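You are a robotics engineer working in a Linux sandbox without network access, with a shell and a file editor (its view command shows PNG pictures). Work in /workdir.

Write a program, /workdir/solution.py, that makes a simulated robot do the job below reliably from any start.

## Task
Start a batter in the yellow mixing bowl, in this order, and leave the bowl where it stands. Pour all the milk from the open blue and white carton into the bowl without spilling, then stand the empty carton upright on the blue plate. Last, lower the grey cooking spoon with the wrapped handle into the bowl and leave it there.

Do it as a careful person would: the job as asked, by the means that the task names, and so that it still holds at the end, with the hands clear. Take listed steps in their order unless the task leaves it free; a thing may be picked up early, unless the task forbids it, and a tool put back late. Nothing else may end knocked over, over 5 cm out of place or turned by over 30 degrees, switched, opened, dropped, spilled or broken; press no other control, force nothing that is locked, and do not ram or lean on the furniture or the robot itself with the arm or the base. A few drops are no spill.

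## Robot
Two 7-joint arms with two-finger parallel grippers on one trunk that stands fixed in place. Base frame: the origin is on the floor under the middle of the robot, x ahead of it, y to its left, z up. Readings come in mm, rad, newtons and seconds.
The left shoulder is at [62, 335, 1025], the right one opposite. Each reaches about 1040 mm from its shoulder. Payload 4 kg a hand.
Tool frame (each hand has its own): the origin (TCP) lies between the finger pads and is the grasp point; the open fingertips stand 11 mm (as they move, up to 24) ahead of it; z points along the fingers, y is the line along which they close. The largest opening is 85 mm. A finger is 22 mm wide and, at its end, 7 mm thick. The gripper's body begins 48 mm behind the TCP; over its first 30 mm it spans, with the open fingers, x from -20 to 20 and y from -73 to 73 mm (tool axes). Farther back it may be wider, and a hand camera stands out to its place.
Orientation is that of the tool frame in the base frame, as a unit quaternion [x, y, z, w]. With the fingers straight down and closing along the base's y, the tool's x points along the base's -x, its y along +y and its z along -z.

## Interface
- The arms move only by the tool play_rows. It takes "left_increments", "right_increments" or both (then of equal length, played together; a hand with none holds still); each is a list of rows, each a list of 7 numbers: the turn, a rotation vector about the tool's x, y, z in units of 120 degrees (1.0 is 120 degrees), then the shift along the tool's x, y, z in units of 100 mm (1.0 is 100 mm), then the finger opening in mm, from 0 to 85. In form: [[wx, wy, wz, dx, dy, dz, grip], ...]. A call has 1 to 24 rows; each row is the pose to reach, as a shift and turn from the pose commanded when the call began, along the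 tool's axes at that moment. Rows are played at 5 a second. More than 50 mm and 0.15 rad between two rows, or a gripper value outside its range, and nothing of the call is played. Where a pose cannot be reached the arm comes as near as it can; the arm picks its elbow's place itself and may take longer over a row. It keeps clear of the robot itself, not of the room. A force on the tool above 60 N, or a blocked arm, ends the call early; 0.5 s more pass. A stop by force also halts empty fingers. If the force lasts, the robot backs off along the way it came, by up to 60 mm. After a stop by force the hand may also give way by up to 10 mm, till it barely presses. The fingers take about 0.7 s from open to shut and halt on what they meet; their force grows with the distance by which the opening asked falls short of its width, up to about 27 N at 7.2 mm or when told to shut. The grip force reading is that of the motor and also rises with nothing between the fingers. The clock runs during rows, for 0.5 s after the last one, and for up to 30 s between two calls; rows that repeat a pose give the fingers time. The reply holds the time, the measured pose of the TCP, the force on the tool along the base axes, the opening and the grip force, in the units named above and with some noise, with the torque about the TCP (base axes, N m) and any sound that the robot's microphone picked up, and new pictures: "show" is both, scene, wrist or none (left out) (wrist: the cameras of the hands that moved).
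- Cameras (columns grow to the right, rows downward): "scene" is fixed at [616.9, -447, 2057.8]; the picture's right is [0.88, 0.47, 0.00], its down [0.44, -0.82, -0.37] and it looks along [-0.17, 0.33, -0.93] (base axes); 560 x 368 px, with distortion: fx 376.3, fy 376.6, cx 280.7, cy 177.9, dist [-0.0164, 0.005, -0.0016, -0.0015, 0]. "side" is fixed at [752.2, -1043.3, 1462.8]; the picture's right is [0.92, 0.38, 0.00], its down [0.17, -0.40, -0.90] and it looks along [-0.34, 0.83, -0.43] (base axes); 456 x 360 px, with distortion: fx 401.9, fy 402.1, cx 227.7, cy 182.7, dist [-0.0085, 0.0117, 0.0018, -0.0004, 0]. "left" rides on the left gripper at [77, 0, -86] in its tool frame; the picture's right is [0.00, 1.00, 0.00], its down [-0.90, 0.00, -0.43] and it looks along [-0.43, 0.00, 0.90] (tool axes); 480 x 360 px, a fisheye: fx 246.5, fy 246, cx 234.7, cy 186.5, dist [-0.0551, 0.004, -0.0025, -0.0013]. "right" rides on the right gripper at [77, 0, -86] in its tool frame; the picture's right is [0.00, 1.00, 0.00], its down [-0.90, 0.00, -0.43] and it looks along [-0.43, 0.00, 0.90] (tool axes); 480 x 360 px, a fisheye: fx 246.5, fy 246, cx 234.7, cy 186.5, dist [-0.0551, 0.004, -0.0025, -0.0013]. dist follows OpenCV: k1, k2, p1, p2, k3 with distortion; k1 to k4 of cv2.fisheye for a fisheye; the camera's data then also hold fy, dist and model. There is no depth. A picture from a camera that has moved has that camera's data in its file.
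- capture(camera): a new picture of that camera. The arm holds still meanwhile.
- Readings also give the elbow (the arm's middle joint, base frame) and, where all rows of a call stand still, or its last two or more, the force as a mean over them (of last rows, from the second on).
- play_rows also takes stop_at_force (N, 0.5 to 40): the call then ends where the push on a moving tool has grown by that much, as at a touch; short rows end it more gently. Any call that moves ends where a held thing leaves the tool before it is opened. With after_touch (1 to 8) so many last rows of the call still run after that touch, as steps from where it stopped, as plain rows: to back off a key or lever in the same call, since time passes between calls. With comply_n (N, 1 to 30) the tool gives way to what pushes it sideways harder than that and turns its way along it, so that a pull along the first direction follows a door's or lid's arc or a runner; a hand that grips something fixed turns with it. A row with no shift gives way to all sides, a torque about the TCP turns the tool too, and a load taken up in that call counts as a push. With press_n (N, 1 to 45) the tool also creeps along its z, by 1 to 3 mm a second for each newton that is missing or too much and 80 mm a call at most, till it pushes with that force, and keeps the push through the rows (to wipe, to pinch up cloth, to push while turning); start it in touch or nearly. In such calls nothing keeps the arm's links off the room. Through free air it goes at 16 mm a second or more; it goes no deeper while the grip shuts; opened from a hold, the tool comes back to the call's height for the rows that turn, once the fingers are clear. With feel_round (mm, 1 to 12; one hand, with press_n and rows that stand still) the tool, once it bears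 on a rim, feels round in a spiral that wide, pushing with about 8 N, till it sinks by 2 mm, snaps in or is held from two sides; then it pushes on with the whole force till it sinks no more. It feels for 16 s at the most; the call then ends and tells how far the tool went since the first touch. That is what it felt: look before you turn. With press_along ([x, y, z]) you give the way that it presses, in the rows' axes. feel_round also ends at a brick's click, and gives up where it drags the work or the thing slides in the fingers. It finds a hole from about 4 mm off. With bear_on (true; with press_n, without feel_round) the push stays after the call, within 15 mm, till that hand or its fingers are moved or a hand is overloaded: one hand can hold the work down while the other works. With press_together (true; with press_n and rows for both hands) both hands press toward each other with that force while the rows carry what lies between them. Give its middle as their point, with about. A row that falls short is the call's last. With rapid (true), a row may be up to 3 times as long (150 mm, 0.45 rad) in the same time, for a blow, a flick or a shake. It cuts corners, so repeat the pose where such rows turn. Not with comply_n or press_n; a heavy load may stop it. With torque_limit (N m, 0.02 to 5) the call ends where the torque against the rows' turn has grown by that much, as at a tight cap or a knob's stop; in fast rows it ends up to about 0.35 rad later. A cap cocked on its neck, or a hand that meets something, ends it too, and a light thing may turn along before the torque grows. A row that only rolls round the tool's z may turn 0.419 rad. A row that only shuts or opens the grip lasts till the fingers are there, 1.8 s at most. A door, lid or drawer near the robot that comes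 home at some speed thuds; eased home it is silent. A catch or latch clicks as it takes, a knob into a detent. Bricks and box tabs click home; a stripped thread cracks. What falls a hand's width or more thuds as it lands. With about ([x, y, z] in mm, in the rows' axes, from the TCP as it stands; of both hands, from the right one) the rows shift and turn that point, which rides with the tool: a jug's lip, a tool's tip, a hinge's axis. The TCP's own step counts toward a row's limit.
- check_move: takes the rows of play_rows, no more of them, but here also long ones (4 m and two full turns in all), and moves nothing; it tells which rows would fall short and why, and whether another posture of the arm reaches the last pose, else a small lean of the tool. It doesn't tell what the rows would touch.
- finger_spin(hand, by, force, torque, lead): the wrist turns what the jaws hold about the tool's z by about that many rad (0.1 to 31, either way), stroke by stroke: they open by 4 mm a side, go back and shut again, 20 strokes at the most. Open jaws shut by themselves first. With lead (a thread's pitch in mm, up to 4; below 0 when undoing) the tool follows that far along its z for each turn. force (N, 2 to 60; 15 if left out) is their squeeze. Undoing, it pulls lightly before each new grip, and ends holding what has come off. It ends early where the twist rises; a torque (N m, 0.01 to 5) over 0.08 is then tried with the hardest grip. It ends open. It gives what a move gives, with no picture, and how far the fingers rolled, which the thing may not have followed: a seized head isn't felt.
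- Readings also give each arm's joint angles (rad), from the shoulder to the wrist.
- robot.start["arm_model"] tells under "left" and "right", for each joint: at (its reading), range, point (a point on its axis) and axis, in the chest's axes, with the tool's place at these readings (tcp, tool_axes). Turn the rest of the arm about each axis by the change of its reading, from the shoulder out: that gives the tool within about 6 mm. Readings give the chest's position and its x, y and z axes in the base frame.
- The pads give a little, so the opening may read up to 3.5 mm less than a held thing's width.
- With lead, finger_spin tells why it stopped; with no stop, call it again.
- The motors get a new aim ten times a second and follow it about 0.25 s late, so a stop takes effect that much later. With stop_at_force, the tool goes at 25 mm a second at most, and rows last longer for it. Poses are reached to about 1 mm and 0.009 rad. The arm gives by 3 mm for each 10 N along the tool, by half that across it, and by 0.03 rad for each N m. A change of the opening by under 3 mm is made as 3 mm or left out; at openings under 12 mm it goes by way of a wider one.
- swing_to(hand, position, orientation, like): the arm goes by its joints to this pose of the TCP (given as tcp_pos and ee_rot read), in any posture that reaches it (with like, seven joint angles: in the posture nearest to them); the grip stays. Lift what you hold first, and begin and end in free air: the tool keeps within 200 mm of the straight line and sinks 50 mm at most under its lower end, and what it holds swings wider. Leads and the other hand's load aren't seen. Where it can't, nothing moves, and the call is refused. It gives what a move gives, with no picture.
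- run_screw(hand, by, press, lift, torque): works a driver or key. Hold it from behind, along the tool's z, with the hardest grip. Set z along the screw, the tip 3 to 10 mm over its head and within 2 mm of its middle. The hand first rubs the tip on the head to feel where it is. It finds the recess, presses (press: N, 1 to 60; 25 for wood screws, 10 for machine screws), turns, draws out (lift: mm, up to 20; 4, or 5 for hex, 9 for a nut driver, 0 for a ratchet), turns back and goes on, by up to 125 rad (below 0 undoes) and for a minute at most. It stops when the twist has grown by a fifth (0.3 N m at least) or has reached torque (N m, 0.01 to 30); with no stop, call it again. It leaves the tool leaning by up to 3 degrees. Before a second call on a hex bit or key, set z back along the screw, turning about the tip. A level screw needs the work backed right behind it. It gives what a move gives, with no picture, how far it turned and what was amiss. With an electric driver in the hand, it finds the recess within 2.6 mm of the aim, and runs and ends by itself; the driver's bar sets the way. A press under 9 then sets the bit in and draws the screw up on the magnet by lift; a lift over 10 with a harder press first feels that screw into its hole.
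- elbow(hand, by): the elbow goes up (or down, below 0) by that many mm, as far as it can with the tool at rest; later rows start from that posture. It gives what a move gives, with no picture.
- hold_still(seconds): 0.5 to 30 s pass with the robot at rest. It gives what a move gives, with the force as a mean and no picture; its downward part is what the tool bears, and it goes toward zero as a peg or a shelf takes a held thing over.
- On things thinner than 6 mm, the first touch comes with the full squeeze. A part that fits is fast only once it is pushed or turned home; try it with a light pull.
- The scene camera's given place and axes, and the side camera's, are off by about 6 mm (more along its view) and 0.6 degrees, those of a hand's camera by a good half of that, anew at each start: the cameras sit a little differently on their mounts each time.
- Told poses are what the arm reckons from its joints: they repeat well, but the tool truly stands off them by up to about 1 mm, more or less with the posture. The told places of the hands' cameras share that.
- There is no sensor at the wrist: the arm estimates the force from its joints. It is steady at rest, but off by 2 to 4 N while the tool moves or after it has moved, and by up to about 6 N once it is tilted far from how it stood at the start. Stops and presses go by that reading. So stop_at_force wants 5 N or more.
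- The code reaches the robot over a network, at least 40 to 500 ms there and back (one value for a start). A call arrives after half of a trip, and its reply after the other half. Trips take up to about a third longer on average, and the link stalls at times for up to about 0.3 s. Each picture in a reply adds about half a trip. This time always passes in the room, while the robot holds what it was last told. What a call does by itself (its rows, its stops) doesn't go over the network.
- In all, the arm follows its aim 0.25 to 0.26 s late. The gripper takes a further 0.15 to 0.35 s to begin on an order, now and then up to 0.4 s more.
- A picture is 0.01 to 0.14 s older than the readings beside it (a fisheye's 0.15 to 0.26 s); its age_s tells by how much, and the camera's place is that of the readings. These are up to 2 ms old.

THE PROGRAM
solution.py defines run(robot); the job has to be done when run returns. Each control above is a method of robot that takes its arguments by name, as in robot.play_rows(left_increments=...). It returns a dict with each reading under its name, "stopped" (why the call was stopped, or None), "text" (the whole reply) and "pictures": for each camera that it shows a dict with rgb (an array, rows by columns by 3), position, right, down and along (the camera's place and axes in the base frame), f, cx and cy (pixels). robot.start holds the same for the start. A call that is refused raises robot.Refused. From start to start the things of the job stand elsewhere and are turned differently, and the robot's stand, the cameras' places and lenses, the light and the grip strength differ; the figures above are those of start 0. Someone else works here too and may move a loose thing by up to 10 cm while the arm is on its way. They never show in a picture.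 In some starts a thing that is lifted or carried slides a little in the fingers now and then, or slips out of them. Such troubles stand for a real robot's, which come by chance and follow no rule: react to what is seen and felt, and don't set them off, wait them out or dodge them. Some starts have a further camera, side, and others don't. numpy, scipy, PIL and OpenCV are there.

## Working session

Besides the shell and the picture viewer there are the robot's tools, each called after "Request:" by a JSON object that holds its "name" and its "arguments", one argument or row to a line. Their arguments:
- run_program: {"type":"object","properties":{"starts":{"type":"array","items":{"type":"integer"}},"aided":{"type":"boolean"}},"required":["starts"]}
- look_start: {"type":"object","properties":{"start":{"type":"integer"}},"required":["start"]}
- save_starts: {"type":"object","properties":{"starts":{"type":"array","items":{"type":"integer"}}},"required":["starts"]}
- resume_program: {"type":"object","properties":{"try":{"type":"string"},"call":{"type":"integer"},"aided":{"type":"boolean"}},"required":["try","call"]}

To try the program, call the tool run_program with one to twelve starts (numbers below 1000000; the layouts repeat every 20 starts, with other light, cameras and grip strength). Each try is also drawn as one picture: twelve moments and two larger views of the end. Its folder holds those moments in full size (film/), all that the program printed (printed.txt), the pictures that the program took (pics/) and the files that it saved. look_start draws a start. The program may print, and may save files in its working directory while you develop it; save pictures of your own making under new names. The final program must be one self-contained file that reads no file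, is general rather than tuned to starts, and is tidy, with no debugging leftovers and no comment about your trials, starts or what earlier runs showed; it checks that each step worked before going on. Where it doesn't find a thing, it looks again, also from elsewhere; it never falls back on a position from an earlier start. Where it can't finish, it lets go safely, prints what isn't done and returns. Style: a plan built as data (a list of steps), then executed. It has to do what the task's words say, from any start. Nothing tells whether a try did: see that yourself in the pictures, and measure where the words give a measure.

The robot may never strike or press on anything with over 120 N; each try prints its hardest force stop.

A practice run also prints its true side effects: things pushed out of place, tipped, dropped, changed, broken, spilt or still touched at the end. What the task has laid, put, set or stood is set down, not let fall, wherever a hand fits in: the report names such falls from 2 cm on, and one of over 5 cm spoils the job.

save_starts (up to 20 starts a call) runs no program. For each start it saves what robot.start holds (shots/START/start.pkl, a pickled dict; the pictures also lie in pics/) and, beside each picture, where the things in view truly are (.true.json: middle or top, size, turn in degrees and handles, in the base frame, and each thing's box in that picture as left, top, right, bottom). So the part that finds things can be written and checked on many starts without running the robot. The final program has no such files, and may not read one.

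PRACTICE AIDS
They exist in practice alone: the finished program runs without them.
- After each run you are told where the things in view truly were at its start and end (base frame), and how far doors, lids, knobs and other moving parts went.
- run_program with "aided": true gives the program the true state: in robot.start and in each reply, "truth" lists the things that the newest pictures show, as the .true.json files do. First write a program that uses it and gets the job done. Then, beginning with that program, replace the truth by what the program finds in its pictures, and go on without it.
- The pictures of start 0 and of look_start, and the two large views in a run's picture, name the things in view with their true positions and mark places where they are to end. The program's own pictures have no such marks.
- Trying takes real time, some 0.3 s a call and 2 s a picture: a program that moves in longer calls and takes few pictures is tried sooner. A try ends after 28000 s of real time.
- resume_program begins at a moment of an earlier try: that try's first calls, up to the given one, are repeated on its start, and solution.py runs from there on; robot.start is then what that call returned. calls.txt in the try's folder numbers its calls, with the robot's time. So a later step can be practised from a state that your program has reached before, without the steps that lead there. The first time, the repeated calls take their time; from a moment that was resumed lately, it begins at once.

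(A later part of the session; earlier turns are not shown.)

```bash
cd /workdir; cat src/p4_things.py src/p5_arm.py
```

```text
# ---------------------------------------------------------------- finding things
# A pattern tells how a thing looks from above: a list of (area, other area, how they differ).

def bowl_pattern(x, y):
    r = np.hypot(x, y)
    wall = (r > 95) & (r < 118)
    return [(wall, r < 65, YELLOWER), (wall, (r > 132) & (r < 150), YELLOWER)]


def plate_pattern(x, y):
    r = np.hypot(x, y)
    return [((r > 60) & (r < 94), (r > 106) & (r < 125), BLUER)]


def carton_pattern(x, y):
    r, box = np.hypot(x, y), np.maximum(abs(x), abs(y))
    top = (box < 31) & (r > 20)
    return [(top, r < 12, LIGHTER), (top, (box > 38) & (box < 50), LIGHTER)]


def spoon_pattern(x, y):
    def patch(back, front, side, half):
        return (x > back) & (x < front) & (abs(y - side) < half)

    wrap, shaft, head = patch(-150, -88, 0, 12), patch(-72, 50, 0, 7), patch(70, 130, 0, 18)
    return [(shaft, patch(-72, 50, 25, 7), DARKER), (shaft, patch(-72, 50, -25, 7), DARKER),
            (head, wrap, (-0.6, 0, 0)), (wrap, shaft, CREAMIER)]


@dataclass(eq=False)
class Thing:
    name: str
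    shape: Callable
    pattern: Callable
    level: float                # the height at which the pattern is seen
    cell: float = 6             # the grain at which it is looked for
    yaws: range = range(1)      # the turns that look different
    twist: float = 0            # how unsure its turn is when it is first found
    body: np.ndarray = None     # points round it
    widths: tuple = ()          # the least and the most that fingers shut on it read
    play: tuple = ()            # how it may shift and turn in the fingers


BOWL = Thing("bowl", bowl_shape, bowl_pattern, 80)
PLATE = Thing("plate", plate_shape, plate_pattern, 18)
CARTON = Thing("carton", carton_shape, carton_pattern, 185, 4, range(0, 90, 15), 8,
               body=np.array(list(product((-37, 37), (-37, 37), np.linspace(0, 175, 15)))
                             + list(product((-17, 17), (-17, 17), [CARTON_HEIGHT]))),
               widths=(64, 80), play=(4, 1, 7, 0, 4, 3))
SPOON = Thing("spoon", spoon_shape, spoon_pattern, 25, 6, range(0, 360, 8), 3,
              body=np.array([(x, y + side * (half + 3), z) for side in (-1, 1)
                             for x, y, z, half, _ in np.vstack([SPOON_WRAP, SPOON_BLADE])]),
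              widths=(28, 43), play=(4, 1, 3, 0, 3, 1))


def facing(thing, frame, heading):
    """Of the frames that tell the same pose of a symmetric thing, the one nearest to a heading."""
    period = thing.yaws.stop
    return frame @ turn(Z, period * round((heading - yaw_of(frame)) / period))


def candidates(view, thing, middle, reach):
    """The likeliest poses of a thing, by its pattern, within a reach in x and y of a place."""
    def grid(half):
        marks = [np.arange(-(h // thing.cell), h // thing.cell + 1) * thing.cell for h in (*half, 0)]
        return np.stack(np.meshgrid(*marks, indexing="ij"), -1)[:, :, 0]

    offsets, spots = grid(np.add(reach, 160)), grid((160, 160))
    pixels = view.pixels(middle + offsets + thing.level * Z)
    plan, seen = view.colours(pixels), view.shows(pixels)
    if not seen.any():
        return []
    plan[~seen] = np.median(plan[seen], axis=0)
    scores = []
    for yaw in thing.yaws:
        x, y, _ = np.moveaxis(apply(turn(Z, -yaw), spots), -1, 0)
        scores.append(np.min([cv2.filter2D(plan @ np.float32(cue), -1, a / a.sum() - b / b.sum())
                              for a, b, cue in thing.pattern(x, y)], axis=0))
    score = np.max(scores, axis=0) * (abs(offsets[..., :2]) < reach).all(axis=2)
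    peaks = (score == cv2.dilate(score, np.ones((13, 13)))) & (score > 2)
    places, yaws = middle + offsets[peaks], np.array(thing.yaws)[np.argmax(scores, axis=0)[peaks]]
    return [standing(places[k], yaws[k]) for k in np.argsort(-score[peaks])[:5]]


def search(view, thing, middle, reach):
    """The best fit of a thing that stands somewhere near a place, and its quality."""
    fits = [fit(view, thing.shape, frame, (8, 8, 0, 0, 0, thing.twist))
            for frame in candidates(view, thing, middle, reach)]
    return max(fits, key=lambda found: found[1], default=(None, 0))


# ---------------------------------------------------------------- arms

WIDE_OPEN, CAMERA_TILT, BACK_OFF = 85, 25.5, 85
SHOULDERS = {"left": (60, 335, 1025), "right": (60, -335, 1025)}
POSTURES = {"left": [0, 0.3, 0, 1.5, 0, 1.3, 0], "right": [-0.4, 0.4, 0.3, 1.5, 1.8, -1.6, -1.1]}

# Points round the fingers, the gripper's body, its camera and the wrist, in the tool frame.
HAND = np.vstack([*product((-12, 12), (-60, 60), (-20, 10)), *product((-20, 20), (-75, 75), (-80, -60, -40)),
                  *product([105], (-25, 25), (-110, -70)), *[ring(50, z, 8) for z in range(-320, -70, 25)]])


class Setback(Exception):
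    """Something did not go as planned."""


def expect(condition, otherwise):
    if not condition:
        raise Setback(otherwise)


class Arm:
    """One arm with its gripper and camera."""

    def __init__(self, robot, name):
        self.robot, self.name, self.reply = robot, name, robot.start
        self.opening = WIDE_OPEN
        self.held = None        # the thing in the fingers
        self.grip = None        # the tool's pose in that thing's frame
        self.way_back = []      # the poses by which the hand came in from free air
        view = View(robot.start["pictures"][name])
        fingers, quality = fit(view, finger_shape, self.tool, (4, 4, 4, 0, 0, 0))
        self.mount = apply(inverse(fingers if quality > SURE else self.tool), view.eye)

    def reading(self, key):
        return self.reply[f"{self.name}_{key}"]

    @property
    def tool(self):
        return pose(Rotation.from_quat(self.reading("ee_rot")).as_matrix(), self.reading("tcp_pos"))

    @property
    def width(self):
        return self.reading("grip_width")

    @property
    def eye(self):
        return apply(self.tool, self.mount)

    @property
    def load(self):
        """The pose of the held thing."""
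        return self.tool @ inverse(self.grip)

    def outward(self, frame):
        """The bearing from the shoulder to a pose."""
        return bearing(place_of(frame) - SHOULDERS[self.name])

    def watching(self, eye, target):
        """The tool pose that has the camera at the eye and the target in view above the fingers."""
        sight = np.subtract(target, eye)
        slope = np.degrees(np.arctan2(-sight[2], np.hypot(*sight[:2])))
        return standing(eye, bearing(sight)) @ pointing(slope + 6 - CAMERA_TILT) @ shift(*-self.mount)

    def rows(self, poses):
        steps = inverse(self.tool) @ np.array(poses)
        turns = np.degrees(Rotation.from_matrix(steps[:, :3, :3]).as_rotvec()) / 120
        rows = np.column_stack([turns, steps[:, :3, 3] / 100, np.full(len(steps), self.opening)])
        return {f"{self.name}_increments": rows.tolist()}

    def reaches(self, poses):
        return "every row is in reach" in self.robot.check_move(**self.rows(poses))["text"]

    def play(self, poses, **options):
        """Pass through poses. Returns why the arm stopped on the way, or None."""
        for first in range(0, len(poses), 24):
            self.reply = self.robot.play_rows(**self.rows(poses[first:first + 24]), **options)
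            if self.held and self.width < 8:
                lost, self.held = self.held, None
                raise Setback(f"the {lost.name} slipped out of the fingers")
            if self.reply["stopped"]:
                return self.reply["stopped"]
        return None

    def follow(self, poses, **options):
        stop = self.play(poses, **options)
        expect(not stop, f"the {self.name} arm stopped: {stop}")
        expect(np.less(gap(self.tool, poses[-1]), (10, 5)).all(), f"the {self.name} arm fell short")

    def move(self, target, mm=40, degrees=7, **options):
        self.follow(line(self.tool, target, mm, degrees), **options)

    def swing(self, target):
        self.reply = self.robot.swing_to(
            hand=self.name, position=place_of(target).tolist(), like=POSTURES[self.name],
            orientation=Rotation.from_matrix(target[:3, :3]).as_quat().tolist())
        expect(not self.reply["stopped"], f"the {self.name} arm stopped: {self.reply['stopped']}")

    def travel(self, target):
        """Cross free air, in a straight line if the arm can."""
        if self.reaches([target]):
            self.move(target)
        else:
            self.swing(target)

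    def wait(self, seconds):
        """Hold still. Returns the weight that the hand reads meanwhile."""
        self.reply = self.robot.hold_still(seconds=seconds)
        return -self.reading("ft_force")[2]

    def set_fingers(self, opening):
        self.opening = float(min(opening, WIDE_OPEN))
        self.play([self.tool])

    def let_go(self):
        """Ease the fingers open and draw them back from what they held."""
        self.held = None
        for opening in (self.width + 6, max(self.width + 12, 65)):
            self.set_fingers(opening)
        self.play(line(self.tool, self.tool @ shift(0, 0, -BACK_OFF), 12, 5))
        self.way_back = [up(120) @ self.tool]

    def withdraw(self):
        while self.way_back:
            self.play(line(self.tool, self.way_back.pop(), 20, 5))
```

```bash
cd /workdir; cat src/p6_kitchen.py src/p7_steps.py
```

```text
# ---------------------------------------------------------------- looking, taking and carrying

USUAL_WORKTOP, CARRY, TRIES = 850, 155, 5
WORKSPACE_MIDDLE, WORKSPACE_REACH = (750, 0), (400, 750)

# Where each hand's camera goes to search the worktop, and the place that it looks at.
LOOKOUTS = {
    "left": [((520, 480, 1320), (600, 280)), ((470, 300, 1370), (720, 0)), ((450, 130, 1370), (700, -250))],
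    "right": [((520, -560, 1350), (760, -300)), ((420, -620, 1350), (540, -380)), ((560, -680, 1350), (760, -520))],
}


class Kitchen:
    """Both arms, and where each thing was last seen."""

    def __init__(self, robot):
        self.robot = robot
        self.left, self.right = self.arms = Arm(robot, "left"), Arm(robot, "right")
        self.level = USUAL_WORKTOP
        self.scene_error = np.zeros(3)
        self.seen = {}
        self.bare_floor = None      # the lightness of the bowl's floor without milk
        self.poured = False

    def set_level(self, level):
        self.level = level
        self.seen = {thing: up(level - frame[2, 3]) @ frame for thing, frame in self.seen.items()}

    def view(self, arm=None, subject=None):
        """A new picture from an arm's camera or the scene camera, less what the robot hides."""
        camera = arm.name if arm else "scene"
        picture = self.robot.capture(camera=camera)["pictures"][camera]
        view = View(picture, arm.eye if arm else picture["position"] - self.scene_error)
        for other in self.arms:
            for part in hand_blocks(arm.width) if other is arm else [HAND]:
                view.hide(apply(other.tool, part))
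            if other.held not in (None, subject):
                view.hide(apply(other.load, other.held.body))
        return view

    def spot(self, thing, view):
        """Search a whole picture for a thing. Returns whether it is there."""
        found, quality = search(view, thing, np.append(WORKSPACE_MIDDLE, self.level), WORKSPACE_REACH)
        if quality > SURE:
            self.seen[thing] = found
        return quality > SURE

    def find(self, thing, arm):
        """Search for a thing, from other places too if the hand is free to go there."""
        for lookout in [None] + ([] if arm.held else LOOKOUTS[arm.name]):
            if lookout:
                arm.opening = WIDE_OPEN
                arm.travel(arm.watching(lookout[0], (*lookout[1], self.level)))
            if self.spot(thing, self.view(arm)) or self.spot(thing, self.view()):
                return self.seen[thing]
        raise Setback(f"the {thing.name} is nowhere to be seen")

    def recall(self, thing, arm):
        return self.seen[thing] if thing in self.seen else self.find(thing, arm)

    def glance(self, thing, view, height=0):
        """Look for a thing at and about its last place. Returns whether it is there."""
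        last = self.seen[thing]
        found, quality = fit(view, thing.shape, last, (6, 6, height, 0, 0, thing.twist / 2))
        if quality < SURE:
            moved, better = search(view, thing, place_of(last), (160, 160))
            if better > SURE:
                found, quality = facing(thing, moved, yaw_of(last)), better
        if quality > FAIR:
            self.seen[thing] = found
        return quality > FAIR

    def locate(self, thing):
        """The present pose of the bowl or the plate, from whichever camera shows it."""
        if thing in self.seen and any(self.glance(thing, self.view(arm)) for arm in (self.left, None, self.right)):
            return self.seen[thing]
        return self.find(thing, self.left)

    def clears_bowl(self, tool):
        points = apply(tool, HAND) - place_of(self.seen[BOWL])
        return ((np.hypot(*points.T[:2]) > BOWL_RADIUS + 15) | (points[:, 2] > BOWL_HEIGHT + 8)).all()

    def choose(self, arm, ways, poses):
        """The first way whose tool poses clear the bowl and are within the arm's reach."""
        for way in ways:
            if all(map(self.clears_bowl, poses(way))) and arm.reaches(poses(way)):
                return way
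        raise Setback(f"the {arm.name} arm finds no way there")

    def grasp(self, arm, thing, ways, opening):
        """Close in on a thing, looking before each stage, and shut the fingers on it.

        A way is the thing's frame and the tool's poses in it, from the first look to the grip.
        """
        self.seen[thing], stages = self.choose(
            arm, ways, lambda way: [way[0] @ stage for stage in (*way[1], up(CARRY) @ way[1][-1])])
        arm.opening = WIDE_OPEN
        arm.move(self.seen[thing] @ stages[0])
        arm.opening = opening
        for stage in stages[1:]:
            last, first_look = self.seen[thing], not arm.way_back
            if not self.glance(thing, self.view(arm), height=2 * (thing is CARTON and stage is stages[-1])):
                del self.seen[thing]
                raise Setback(f"the {thing.name} is not where it was")
            expect(np.less(gap(last, self.seen[thing]), (35 if first_look else 15, 12)).all(),
                   f"the {thing.name} has been moved")
            arm.way_back.append(arm.tool)
            arm.move(self.seen[thing] @ stage, 25, **({} if first_look else {"stop_at_force": 10}))
        arm.set_fingers(0)
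        arm.way_back.clear()
        expect(thing.widths[0] < arm.width < thing.widths[1], f"the fingers did not shut on the {thing.name}")
        arm.held, arm.grip = thing, inverse(self.seen[thing]) @ arm.tool
        self.check_grip(arm)
        self.seen[thing] = standing((*arm.load[:2, 3], self.seen[thing][2, 3]), yaw_of(arm.load))

    def check_grip(self, arm):
        """See how the held thing lies in the fingers now. Returns how far it has slid."""
        thing, last = arm.held, arm.load
        view, middle = self.view(arm, thing), thing.body.mean(axis=0)
        for scale in (1, 3):
            found, quality = fit(view, thing.shape, last, scale * np.array(thing.play), place_of(arm.grip))
            if quality > DOUBTFUL:
                arm.grip = inverse(found) @ arm.tool
                return np.linalg.norm(apply(found, middle) - apply(last, middle))
        raise Setback(f"the {thing.name} cannot be made out in the fingers")

    def lift(self, arm, height, mm):
        """Raise the held thing to a height over its place, and see that it came along."""
        arm.move(up(height) @ self.seen[arm.held] @ arm.grip, mm, 3)
        expect(self.check_grip(arm) < 5, f"the {arm.held.name} slid in the fingers")

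    def bring(self, arm, target, headings, stages, later):
        """Carry the held thing through stages given in a target's frame, looking after each.

        That frame is turned to the first heading at which the later poses can be reached as well,
        and is returned. Where the target has been moved meanwhile, the hand starts over.
        """
        for _ in range(TRIES):
            planned = self.locate(target)
            turned = self.choose(arm, [turn(Z, heading) for heading in headings],
                                 lambda way: [planned @ way @ stage @ arm.grip for stage in stages + later])
            for stage in stages:
                arm.move(self.seen[target] @ turned @ stage @ arm.grip, 22, 4)
                arm.way_back.append(arm.tool)
                expect(self.check_grip(arm) < 20, f"the {arm.held.name} slid in the fingers")
                if spacing(planned, self.locate(target)) > 15:
                    break
            else:
                return self.seen[target] @ turned
            arm.withdraw()
        raise Setback(f"the {target.name} does not stay in one place")

    def set_down(self, arm, spot):
        """Lower the held thing onto a spot until that bears it, and let go."""
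        arm.move(up(arm.load[2, 3] - spot[2, 3]) @ spot @ arm.grip, 25, 4)
        arm.play(line(arm.tool, up(-12) @ spot @ arm.grip, 2, 1), stop_at_force=6)
        self.seen[arm.held] = spot
        arm.let_go()

    def make_safe(self):
        """Put back what the hands hold, and bring them out into free air."""
        for arm in self.arms:
            arm.withdraw()
            if arm.held:
                self.set_down(arm, self.seen[arm.held])
            elif arm.opening == 0:
                arm.let_go()
            arm.withdraw()


# ---------------------------------------------------------------- the steps

READY = standing((600, -400, 1220), 45) @ pointing(35)
CARTON_GRIP = up(105) @ pointing(10)
WRAP = shift(-115, 0, 26)       # where the spoon is held

# The tilts to which the carton is turned, and the degrees a row on the way there.
POURING = [(55, 4), (100, 1.5), (130, 2.5), (160, 4)]

# The spoon in the bowl: its pitch, its tip's reach past the middle and its tip's height.
DIPPING = [(15, 50, 160), (30, 50, 50)]
SEATING = [(27, 60, 11), (25, 79, 10), (22.5, 79, 8)]


def watch_bowl(kitchen, height=400):
    """The pose from which the left hand's camera looks into the bowl."""
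    bowl = kitchen.recall(BOWL, kitchen.left)
    return kitchen.left.watching(apply(bowl, (-62, 232, height)), apply(bowl, (0, 0, 90)))


def floor_lightness(kitchen):
    view = kitchen.view(kitchen.left)
    pixels = view.pixels(apply(kitchen.seen[BOWL], np.vstack([ring(radius, 20, 12) for radius in (15, 30, 45)])))
    expect(view.shows(pixels).any(), "the bowl's floor is hidden")
    return np.median(view.colours(pixels)[view.shows(pixels), 0])


def survey(kitchen):
    """Find the things from above, then the bowl and the worktop's height from close by."""
    overview = kitchen.view()
    from_above = [thing for thing in (BOWL, PLATE, CARTON, SPOON) if kitchen.spot(thing, overview)]
    kitchen.left.swing(watch_bowl(kitchen))
    kitchen.right.swing(READY)
    rough = kitchen.seen[BOWL]
    kitchen.locate(BOWL)
    expect(kitchen.glance(BOWL, kitchen.view(kitchen.left), height=8), "the bowl cannot be made out from close by")
    if BOWL in from_above and spacing(rough, kitchen.seen[BOWL]) < 40:
        error = (place_of(rough) - place_of(kitchen.seen[BOWL])) * (1, 1, 0)
        kitchen.scene_error += error
        kitchen.seen.update({thing: shift(*-error) @ kitchen.seen[thing] for thing in from_above[1:]})
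    kitchen.set_level(kitchen.seen[BOWL][2, 3])
    kitchen.bare_floor = floor_lightness(kitchen)


def take_carton(kitchen):
    """Grip the carton by two of its faces, from a side that suits the arm, and lift it."""
    arm = kitchen.right
    carton = kitchen.recall(CARTON, arm)
    handiest = arm.outward(carton) + 25
    ways = []
    for side, askew, back in product((0, 90, -90), (0, -7, 7, -14, 14, -21, 21), (115, BACK_OFF)):
        frame = facing(CARTON, carton, handiest + side)
        off = (yaw_of(frame) + askew - handiest + 180) % 360 - 180
        stages = [shift(-back, 0, 320) @ pointing(35), shift(-back, 0, 220) @ pointing(18),
                  *[shift(-distance, 0, 0) @ CARTON_GRIP for distance in (back, 60, 15, 0)]]
        if -70 < off < 90:
            ways.append((abs(askew) + 0.1 * abs(off) - 0.3 * back, frame, turn(Z, askew) @ np.array(stages)))
    kitchen.grasp(arm, CARTON, [(frame, list(stages)) for _, frame, stages in sorted(ways, key=lambda way: way[0])], WIDE_OPEN)
    if not kitchen.poured:
        kitchen.set_level(kitchen.seen[CARTON][2, 3])
    for height, mm in ((15, 5), (60, 10), (CARRY, 15)):
        kitchen.lift(arm, height, mm)


def squared(arm):
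    """The carton's pose in a frame at its foot that faces the way of the fingers."""
    return turn(Z, -bearing(arm.grip[:3, 2]))


def tilted(arm, tilt):
    """The carton's pose in the bowl's frame at a tilt, with its lip as low as is safe."""
    short_of_middle = np.interp(tilt, (40, 90, 130, 180), (65, 55, 30, -10))
    carton = shift(0, -short_of_middle, 0) @ turn(X, -tilt) @ shift(0, -17, -CARTON_HEIGHT) @ squared(arm)
    points = np.vstack([apply(carton, CARTON.body), apply(carton @ arm.grip, HAND)])
    least = np.interp(np.hypot(*points.T[:2]), (80, 105, 165, 230), (125, 135, 135, 30))
    return up((least - points[:, 2]).max() + np.interp(tilt, (0, 40), (20, 0))) @ carton


def pour_milk(kitchen):
    """Turn the carton over above the bowl, slowly while the milk runs, until it has drained."""
    arm = kitchen.right
    kitchen.left.travel(watch_bowl(kitchen))
    bowl = kitchen.bring(arm, BOWL, (65, 80, 50, 95, 35), [tilted(arm, 0), tilted(arm, 35)],
                         [tilted(arm, tilt) for tilt in (80, 120, 160)])
    tilt = 35
    for end, step in POURING:
        poses = [bowl @ tilted(arm, t) @ arm.grip for t in np.linspace(tilt, end, round((end - tilt) / step) + 1)]
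        arm.way_back += poses[:-1:4]
        arm.follow(poses[1:])
        tilt = end
    weights = [arm.wait(1.5), arm.wait(1.5)]
    while weights[-2] - weights[-1] > 0.2:
        weights.append(arm.wait(1.5))
    arm.follow([bowl @ tilted(arm, t) @ arm.grip for t in range(tilt - 5, -1, -5)])
    arm.way_back.clear()
    expect(floor_lightness(kitchen) > kitchen.bare_floor + 10, "no milk shows in the bowl")
    kitchen.poured = True


def stand_carton(kitchen):
    """Set the carton down in the middle of the plate, and see that it stands there."""
    arm, left = kitchen.right, kitchen.left
    kitchen.check_grip(arm)
    left.travel(left.watching(left.eye, place_of(kitchen.recall(PLATE, left))))
    handiest = arm.outward(kitchen.seen[PLATE]) + 25
    headings = [handiest + off for off in sorted(range(-60, 81, 10), key=abs)]
    on_plate = up(PLATE_FLOOR) @ squared(arm)
    plate = kitchen.bring(arm, PLATE, headings, [up(CARRY - PLATE_FLOOR) @ on_plate, up(25) @ on_plate],
                          [shift(-back, 0, height) @ on_plate for back, height in ((0, 0), (BACK_OFF, 15), (BACK_OFF, 135))])
    kitchen.set_down(arm, plate @ on_plate)
    carton, quality = fit(kitchen.view(arm), carton_shape, kitchen.seen.pop(CARTON), (5, 5, 2, 1.5, 1.5, 5))
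    expect(quality > FAIR and lean_of(carton) < 6, "the carton does not stand where it was put")
    kitchen.seen[CARTON] = standing(place_of(carton), yaw_of(carton))
    arm.withdraw()
    arm.travel(READY)
    expect(spacing(carton, kitchen.locate(PLATE)) < 35, "the carton is not in the middle of the plate")


def take_spoon(kitchen):
    """Grip the spoon by its wrap from above, turn its head out from under the bowl's rim, and lift it."""
    arm = kitchen.left
    bowl = kitchen.locate(BOWL)
    spoon = kitchen.recall(SPOON, arm)
    stages = [shift(ahead, 0, height) @ pointing(80) for ahead, height in ((55, 200), (0, 90), (0, 30), (0, 0))]
    kitchen.grasp(arm, SPOON, [(spoon, [up(0.35 * abs(lean)) @ WRAP @ turn(X, lean) @ stage for stage in stages])
                               for lean in (0, 12, -12, 24, -24)], 65)
    kitchen.lift(arm, 12, 4)
    for angle in sorted(range(-40, 41, 5), key=abs):
        spoon = kitchen.seen[SPOON] @ WRAP @ turn(Z, angle) @ inverse(WRAP)
        if np.hypot(*apply(inverse(bowl) @ spoon, SPOON.body).T[:2]).min() > BOWL_RADIUS + 12:
            kitchen.seen[SPOON] = spoon
            break
    for height, mm in ((20, 10), (60, 10), (CARRY, 18)):
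        kitchen.lift(arm, height, mm)


def dipped(pitch, reach, height):
    """The spoon's pose in the bowl's frame."""
    return shift(reach, 0, height) @ turn(Y, pitch) @ shift(-161, 0, -1)


def lay_spoon(kitchen):
    """Lower the spoon's head into the milk and rest its handle on the rim before letting go."""
    arm = kitchen.left
    seating = [dipped(*stage) for stage in SEATING]
    bowl = kitchen.bring(arm, BOWL, (-90, -75, -105, -60, -120, -45), [dipped(*stage) for stage in DIPPING], seating)
    for stage, mm in zip(seating, (6, 3, 2)):
        arm.move(bowl @ stage @ arm.grip, mm, 1)
    arm.wait(3)
    resting = arm.load
    del kitchen.seen[SPOON]
    arm.let_go()
    arm.withdraw()
    arm.opening = WIDE_OPEN
    arm.travel(arm.watching(apply(bowl, (-210, -160, 430)), apply(bowl, (-70, 0, 90))))
    for _ in range(3):
        spoon, quality = fit(kitchen.view(arm), spoon_shape, resting, (4, 3, 3, 0, 3, 2), (-75, 0, 22))
        arm.wait(0.5)
    tip = apply(inverse(bowl) @ spoon, (161, 0, 1))
    expect(quality > FAIR and np.hypot(*tip[:2]) < 110 and tip[2] < 70, "the spoon does not lie in the bowl")


@dataclass
class Step:
    goal: str
    action: Callable
    again: Callable = None      # what has to be done anew before another try


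PLAN = [
    Step("find the bowl", survey),
    Step("take the carton", take_carton),
    Step("pour the milk into the bowl", pour_milk, again=take_carton),
    Step("stand the carton on the plate", stand_carton, again=take_carton),
    Step("take the spoon", take_spoon),
    Step("lower the spoon into the bowl", lay_spoon, again=take_spoon),
]


def carry_out(kitchen, step):
    """Try a step until it works. Returns whether it did."""
    for attempt in range(TRIES):
        try:
            if attempt and step.again:
                step.again(kitchen)
            step.action(kitchen)
            return True
        except (Setback, kitchen.robot.Refused) as trouble:
            print(f"Trying to {step.goal}: {trouble}.")
        try:
            kitchen.make_safe()
        except (Setback, kitchen.robot.Refused) as trouble:
            print(f"Clearing the hands: {trouble}.")
    return False


def run(robot):
    kitchen = Kitchen(robot)
    for number, step in enumerate(PLAN):
        if not carry_out(kitchen, step):
            print("Not done: " + "; ".join(left.goal for left in PLAN[number:]) + ".")
            return
    print("The milk and the spoon are in the bowl, and the carton stands on the plate.")
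```

```bash
cd /workdir; cat dev/trace.py dev/mk.sh dev/pr.sh; ls runs dev
```

```text
# ======== development only: records what the program sees ========
import pickle, sys, time as _time
_LOG, _K, _S = [], {}, {'t': 0.0, 'kitchen': None}
np.set_printoptions(precision=1, suppress=True, linewidth=200)
def _who(depth=2):
    f = sys._getframe(depth); names = []
    while f and len(names) < 8:
        n = f.f_code.co_name
        if n in ('carry_out',): break
        if not n.startswith('<') and not n.startswith('_') and n not in ('play', 'follow', 'move', 'view'): names.append(n)
        f = f.f_back
    return '/'.join(names[::-1])
class _Robot:
    def __init__(s, r): s._r = r; s.start = r.start; s.Refused = r.Refused; s._note(r.start)
    def _note(s, r):
        _S['t'] = r.get('time', _S['t'])
        th = {t['name'].split()[-1]: t for t in r.get('truth', []) or []}
        th = {k: t for k, t in th.items() if k in ('carton', 'bowl', 'plate', 'spoon')}
        held = [a.held.name for a in _S['kitchen'].arms if a.held] if _S['kitchen'] else []
        for k, t in th.items():
            if k in _K and k not in held and np.linalg.norm(np.subtract(t['centre'], _K[k]['centre'])) > 3:
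                print('      TRUTH moved', k, _K[k]['centre'], _K[k]['yaw'], '->', t['centre'], t['yaw'], t['tilt'])
            _K[k] = t
        return th
    def capture(s, camera):
        r = s._r.capture(camera=camera); th = s._note(r); k = _S['kitchen']
        p = dict(r['pictures'][camera]); p['rgb'] = cv2.imencode('.png', p['rgb'])[1]
        arm = k.right if camera == 'right' else k.left
        _LOG.append(dict(tag=_who(), cam=camera, pic=p, truth=th, T=arm.tool, w=arm.width, hand=arm.name, mount=arm.mount, t=_S['t'],
                         tools=[a.tool for a in k.arms], held=[(a.held.name, a.load) for a in k.arms if a.held], seen={t.name: f for t, f in k.seen.items()}))
        _S['cam'] = camera
        return r
    def check_move(s, **kw):
        r = s._r.check_move(**kw)
        if 'every row is in reach' not in r['text']: print('      no reach', _who(), r['text'][:90].replace('\n', ' '))
        return r
    def __getattr__(s, name):
        def call(**kw):
            r = getattr(s._r, name)(**kw); s._note(r)
            h = kw.get('hand') or ('left' if 'left_increments' in kw else 'right' if 'right_increments' in kw else 'left' if _S['kitchen'].poured else 'right')
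            print(f"{_S['t']:6.1f} {_who()} {name[:5]} {h[0]} {np.round(r[h + '_tcp_pos']).astype(int)} w{r[h + '_grip_width']} F{r[h + '_ft_force']}", ('STOP ' + r['stopped'][:60]) if r['stopped'] else '', r[h + '_joint angles'] if name == 'swing_to' else '', [l for l in r['text'].split('\n') if 'sound' in l or 'heard' in l] or '')
            return r
        return call
_fit, _search, _run, _init, _floor = fit, search, run, Kitchen.__init__, floor_lightness
def _report(kind, name, F, q):
    o = ''
    if F is not None:
        c = apply(F, (0, 0, {'carton': 98.3, 'spoon': 18, 'bowl': 56.4, 'plate': 10}[name]))
        o = f'{c} yaw {yaw_of(F):.0f} lean {lean_of(F):.1f}'
        if name in _K and _LOG and name in _LOG[-1]['truth']: o += f" ERR {c - _K[name]['centre']} true yaw {_K[name]['yaw']} tilt {_K[name]['tilt']}"
    if _LOG: _LOG[-1].setdefault('fits', []).append((name, F, q))
    print(f"       #{len(_LOG) - 1} {_who(3)} {_S.get('cam')} {kind} {name} q{q:.2f} {o}")
def fit(view, shape, *a, **k):
    F, q = _fit(view, shape, *a, **k)
    if not _S.get('searching') and shape is not finger_shape: _report('fit', shape.__name__[:-6], F, q)
    return F, q
def search(view, thing, *a):
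    _S['searching'] = True; F, q = _search(view, thing, *a); _S['searching'] = False
    _report('search', thing.name, F, q); return F, q
def floor_lightness(k):
    v = _floor(k); print('       floor', round(float(v), 1), 'level', round(k.level, 1), 'scene error', k.scene_error); return v
def _kinit(s, robot): _init(s, robot); _S['kitchen'] = s
Kitchen.__init__ = _kinit
def run(robot):
    try: _run(_Robot(robot))
    finally: pickle.dump(_LOG, open('log.pkl', 'wb'))
cd /workdir; cat src/p[1-7]*.py > final.py
if [ "$1" = clean ]; then cp final.py solution.py; else cat final.py dev/trace.py > solution.py; fi
python -c "import solution" && wc -l final.py
grep -v '^left_\|^right_\|^chest' ../runs/$1*/printed.txt | sed "s/np.float64//g; s/el \[.*//; s/.name.: .[a-z ]*., //; s/'size': \[[^]]*\], //"
dev:
cam0.py
e1.py
e2.py
e3.py
e4.py
e5.py
e6.py
e7.py
e8.py
ehelp.py
kin1.py
kin2.py
kin3.py
lib0.py
logs.py
mk.sh
mk8.sh
mont.py
pr.sh
t1.py
t10.py
t11.py
t12.py
t13.py
t14.py
t15.py
t16.py
t17.py
t2.py
t3.py
t4.py
t5.py
t6.py
t7.py
t8.py
t9.py
trace.py
vis.py

runs:
002_start5
003_start5
004_start3
005_start3
006_start0
006_start1
006_start2
006_start4
006_start7
007_start5
008_start0
008_start1
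008_start2
008_start3
008_start4
008_start5
009_start0
009_start1
009_start3
009_start4
010_start3
011_start3
012_start3
013_start3
```

```bash
cd /workdir; ls -la src; head -30 src/p6_job.py; wc -l final.py solution.py
```

```text
total 76
drwxr-xr-x 2 agent agent 4096 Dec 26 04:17 .
drwxr-xr-x 8 agent agent 4096 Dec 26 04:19 ..
-rw-r--r-- 1 agent agent 2739 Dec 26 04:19 p1_geometry.py
-rw-r--r-- 1 agent agent 7246 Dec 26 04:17 p2_camera.py
-rw-r--r-- 1 agent agent 6926 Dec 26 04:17 p3_shapes.py
-rw-r--r-- 1 agent agent 4162 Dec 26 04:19 p4_things.py
-rw-r--r-- 1 agent agent 5108 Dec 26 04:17 p5_arm.py
-rw-r--r-- 1 agent agent 6770 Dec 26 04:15 p6_job.py
-rw-r--r-- 1 agent agent 8283 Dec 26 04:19 p6_kitchen.py
-rw-r--r-- 1 agent agent 9301 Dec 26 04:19 p7_steps.py


# ---------------------------------------------------------------- the kitchen as the robot knows it

USUAL_WORKTOP = 850
WORKSPACE = np.array([750, 0]), (400, 750)      # its middle and its reach in x and y
READY = standing((600, -400, 1220), 45) @ pointing(35)
LOOKOUTS = {"left": [((480, 380, 1320), (650, 150)), ((430, 150, 1320), (700, -150)), ((500, 450, 1300), (620, 400))],
            "right": [((420, -620, 1330), (640, -400)), ((560, -500, 1330), (820, -250)), ((450, -380, 1330), (650, -100))]}


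class Kitchen:
    """Both arms, and where each thing was last seen."""

    def __init__(self, robot):
        self.robot = robot
        self.left, self.right = self.arms = Arm(robot, "left"), Arm(robot, "right")
        self.level = USUAL_WORKTOP
        self.scene_error = np.zeros(3)
        self.seen = {}
        self.empty_bowl_lightness = None

    def view(self, arm=None, subject=None):
        """A new picture from an arm's camera or the scene camera, less what the robot hides."""
        camera = arm.name if arm else "scene"
        picture = self.robot.capture(camera=camera)["pictures"][camera]
        view = View(picture, arm.eye if arm else picture["position"] - self.scene_error)
        for other in self.arms:
            for part in hand_blocks(arm.reading("grip_width")) if other is arm else [HAND]:
                view.hide(apply(other.tool, part))
  1112 final.py
  1180 solution.py
  2292 total
```

```bash
cd /workdir; mv src/p6_job.py dev/old_p6_job.py; bash dev/mk.sh
```

```text
969 final.py
```

Request:
{"name": "run_program", "arguments": {
  "starts": [0],
  "aided": true
}}

```text
start 0: the program ran to its end; ended at 190 s after 116 calls; force stops 0; side effects: none; picture: runs/014_start0/film.png
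truly, at the start (base frame, mm): blue milk carton middle [528.0, -424.0, 948.0], turned -93.0 degrees; yellow mixing bowl middle [488.0, -11.0, 906.0], turned 90.0 degrees; side plate middle [747.0, -198.0, 860.0], turned -2.0 degrees; grey cooking spoon middle [538.0, 258.0, 868.0], turned -112.0 degrees
truly, at the end (base frame, mm): blue milk carton middle [751.0, -195.0, 955.0], turned -139.0 degrees; yellow mixing bowl middle [488.0, -14.0, 906.0], turned 90.0 degrees; side plate middle [747.0, -198.0, 860.0], turned -2.0 degrees; grey cooking spoon middle [490.0, 53.0, 937.0], turned -89.0 degrees; carton cap middle [450.0, -220.0, 857.0], turned 90.0 degrees
truly, parts that move: middle shallow island drawer slides from 0 (shut) to 430 (open) mm: 0 at the start, 0 to 0 on the way, 0 at the end; left shallow island drawer slides from 0 (shut) to 430 (open) mm: 0 at the start, 0 to 0 on the way, 0 at the end
 -1.1] true yaw -127.0 tilt 7
       #36 lay_spoon/bring/locate/glance left fit bowl q0.00 [490.8 -10.3 906.8] yaw 0 lean 0.0 ERR [2.8 0.7 0.8] true yaw 90.0 tilt 0
       #36 lay_spoon/bring/locate/glance left search bowl q0.00 
       #37 lay_spoon/bring/locate/glance scene fit bowl q1.00 [491.1 -10.6 906.8] yaw 0 lean 0.0 ERR [3.1 0.4 0.8] true yaw 90.0 tilt 0
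 157.1 lay_spoon/bring play_ l [ 490  200 1106] w36.0 F[1.2, 1.8, -0.5]   
       #38 lay_spoon/bring/check_grip left fit spoon q0.91 [ 489.8   90.7 1068.9] yaw -90 lean 14.8 ERR [-0.2 -0.3 -1.1] true yaw -90.0 tilt 15
       #39 lay_spoon/bring/locate/glance left fit bowl q0.96 [489.3 -10.5 906.8] yaw 0 lean 0.0 ERR [1.3 0.5 0.8] true yaw 90.0 tilt 0
 160.1 lay_spoon/bring play_ l [ 489  166 1060] w36.0 F[0.4, -0.3, 1.2]   
       #40 lay_spoon/bring/check_grip left fit spoon q0.97 [489.6  70.7 995.6] yaw -90 lean 30.2 ERR [-0.4 -0.3 -0.4] true yaw -90.0 tilt 30
       #41 lay_spoon/bring/locate/glance left fit bowl q0.96 [488.3 -10.4 906.8] yaw 0 lean 0.0 ERR [0.3 0.6 0.8] true yaw 90.0 tilt 0
 164.0 lay_spoon play_ l [ 488  164 1009] w36.0 F[0.1, 0.4, 0.6]   
 166.0 lay_spoon play_ l [ 488  150 1000] w36.0 F[0.3, 2.0, 1.2]   
 168.3 lay_spoon play_ l [488 154 990] w36.0 F[0.1, -0.3, 5.8]   
 172.2 lay_spoon/wait hold_ l [488 154 990] w36.0 F[0.1, -0.2, 5.5]   
      TRUTH moved spoon [488.0, 51.0, 941.0] -90.0 -> [490.0, 53.0, 937.0] -89.0 20
 173.6 lay_spoon/let_go/set_fingers play_ l [488 154 987] w42.5 F[1.0, 1.5, 1.2]   
 175.3 lay_spoon/let_go/set_fingers play_ l [488 154 987] w65.6 F[1.1, 1.6, 1.1]   
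 178.0 lay_spoon/let_go play_ l [ 488  138 1071] w65.6 F[-0.6, 0.0, 0.3]   
 179.7 lay_spoon/withdraw play_ l [ 487  140 1140] w65.6 F[0.2, -0.5, 0.6]   
 183.3 lay_spoon/travel play_ l [ 345  186 1172] w85.3 F[0.5, -2.4, -1.5]   
       #42 lay_spoon left fit spoon q0.84 [493.7  52.  930.5] yaw -89 lean 18.9 ERR [ 3.7 -1.  -6.5] true yaw -89.0 tilt 21
 185.3 lay_spoon/wait hold_ l [ 345  186 1172] w85.3 F[0.4, -1.7, -1.4]   
       #43 lay_spoon left fit spoon q0.86 [494.   52.6 931.6] yaw -89 lean 19.2 ERR [ 4.  -0.4 -5.4] true yaw -89.0 tilt 21
 187.3 lay_spoon/wait hold_ l [ 345  186 1172] w85.3 F[0.3, -1.7, -1.4]   
       #44 lay_spoon left fit spoon q0.88 [494.6  52.1 930.4] yaw -89 lean 19.1 ERR [ 4.6 -0.9 -6.6] true yaw -89.0 tilt 21
 189.4 lay_spoon/wait hold_ l [ 345  186 1172] w85.3 F[0.4, -1.7, -1.6]   
The milk and the spoon are in the bowl, and the carton stands on the plate.
```

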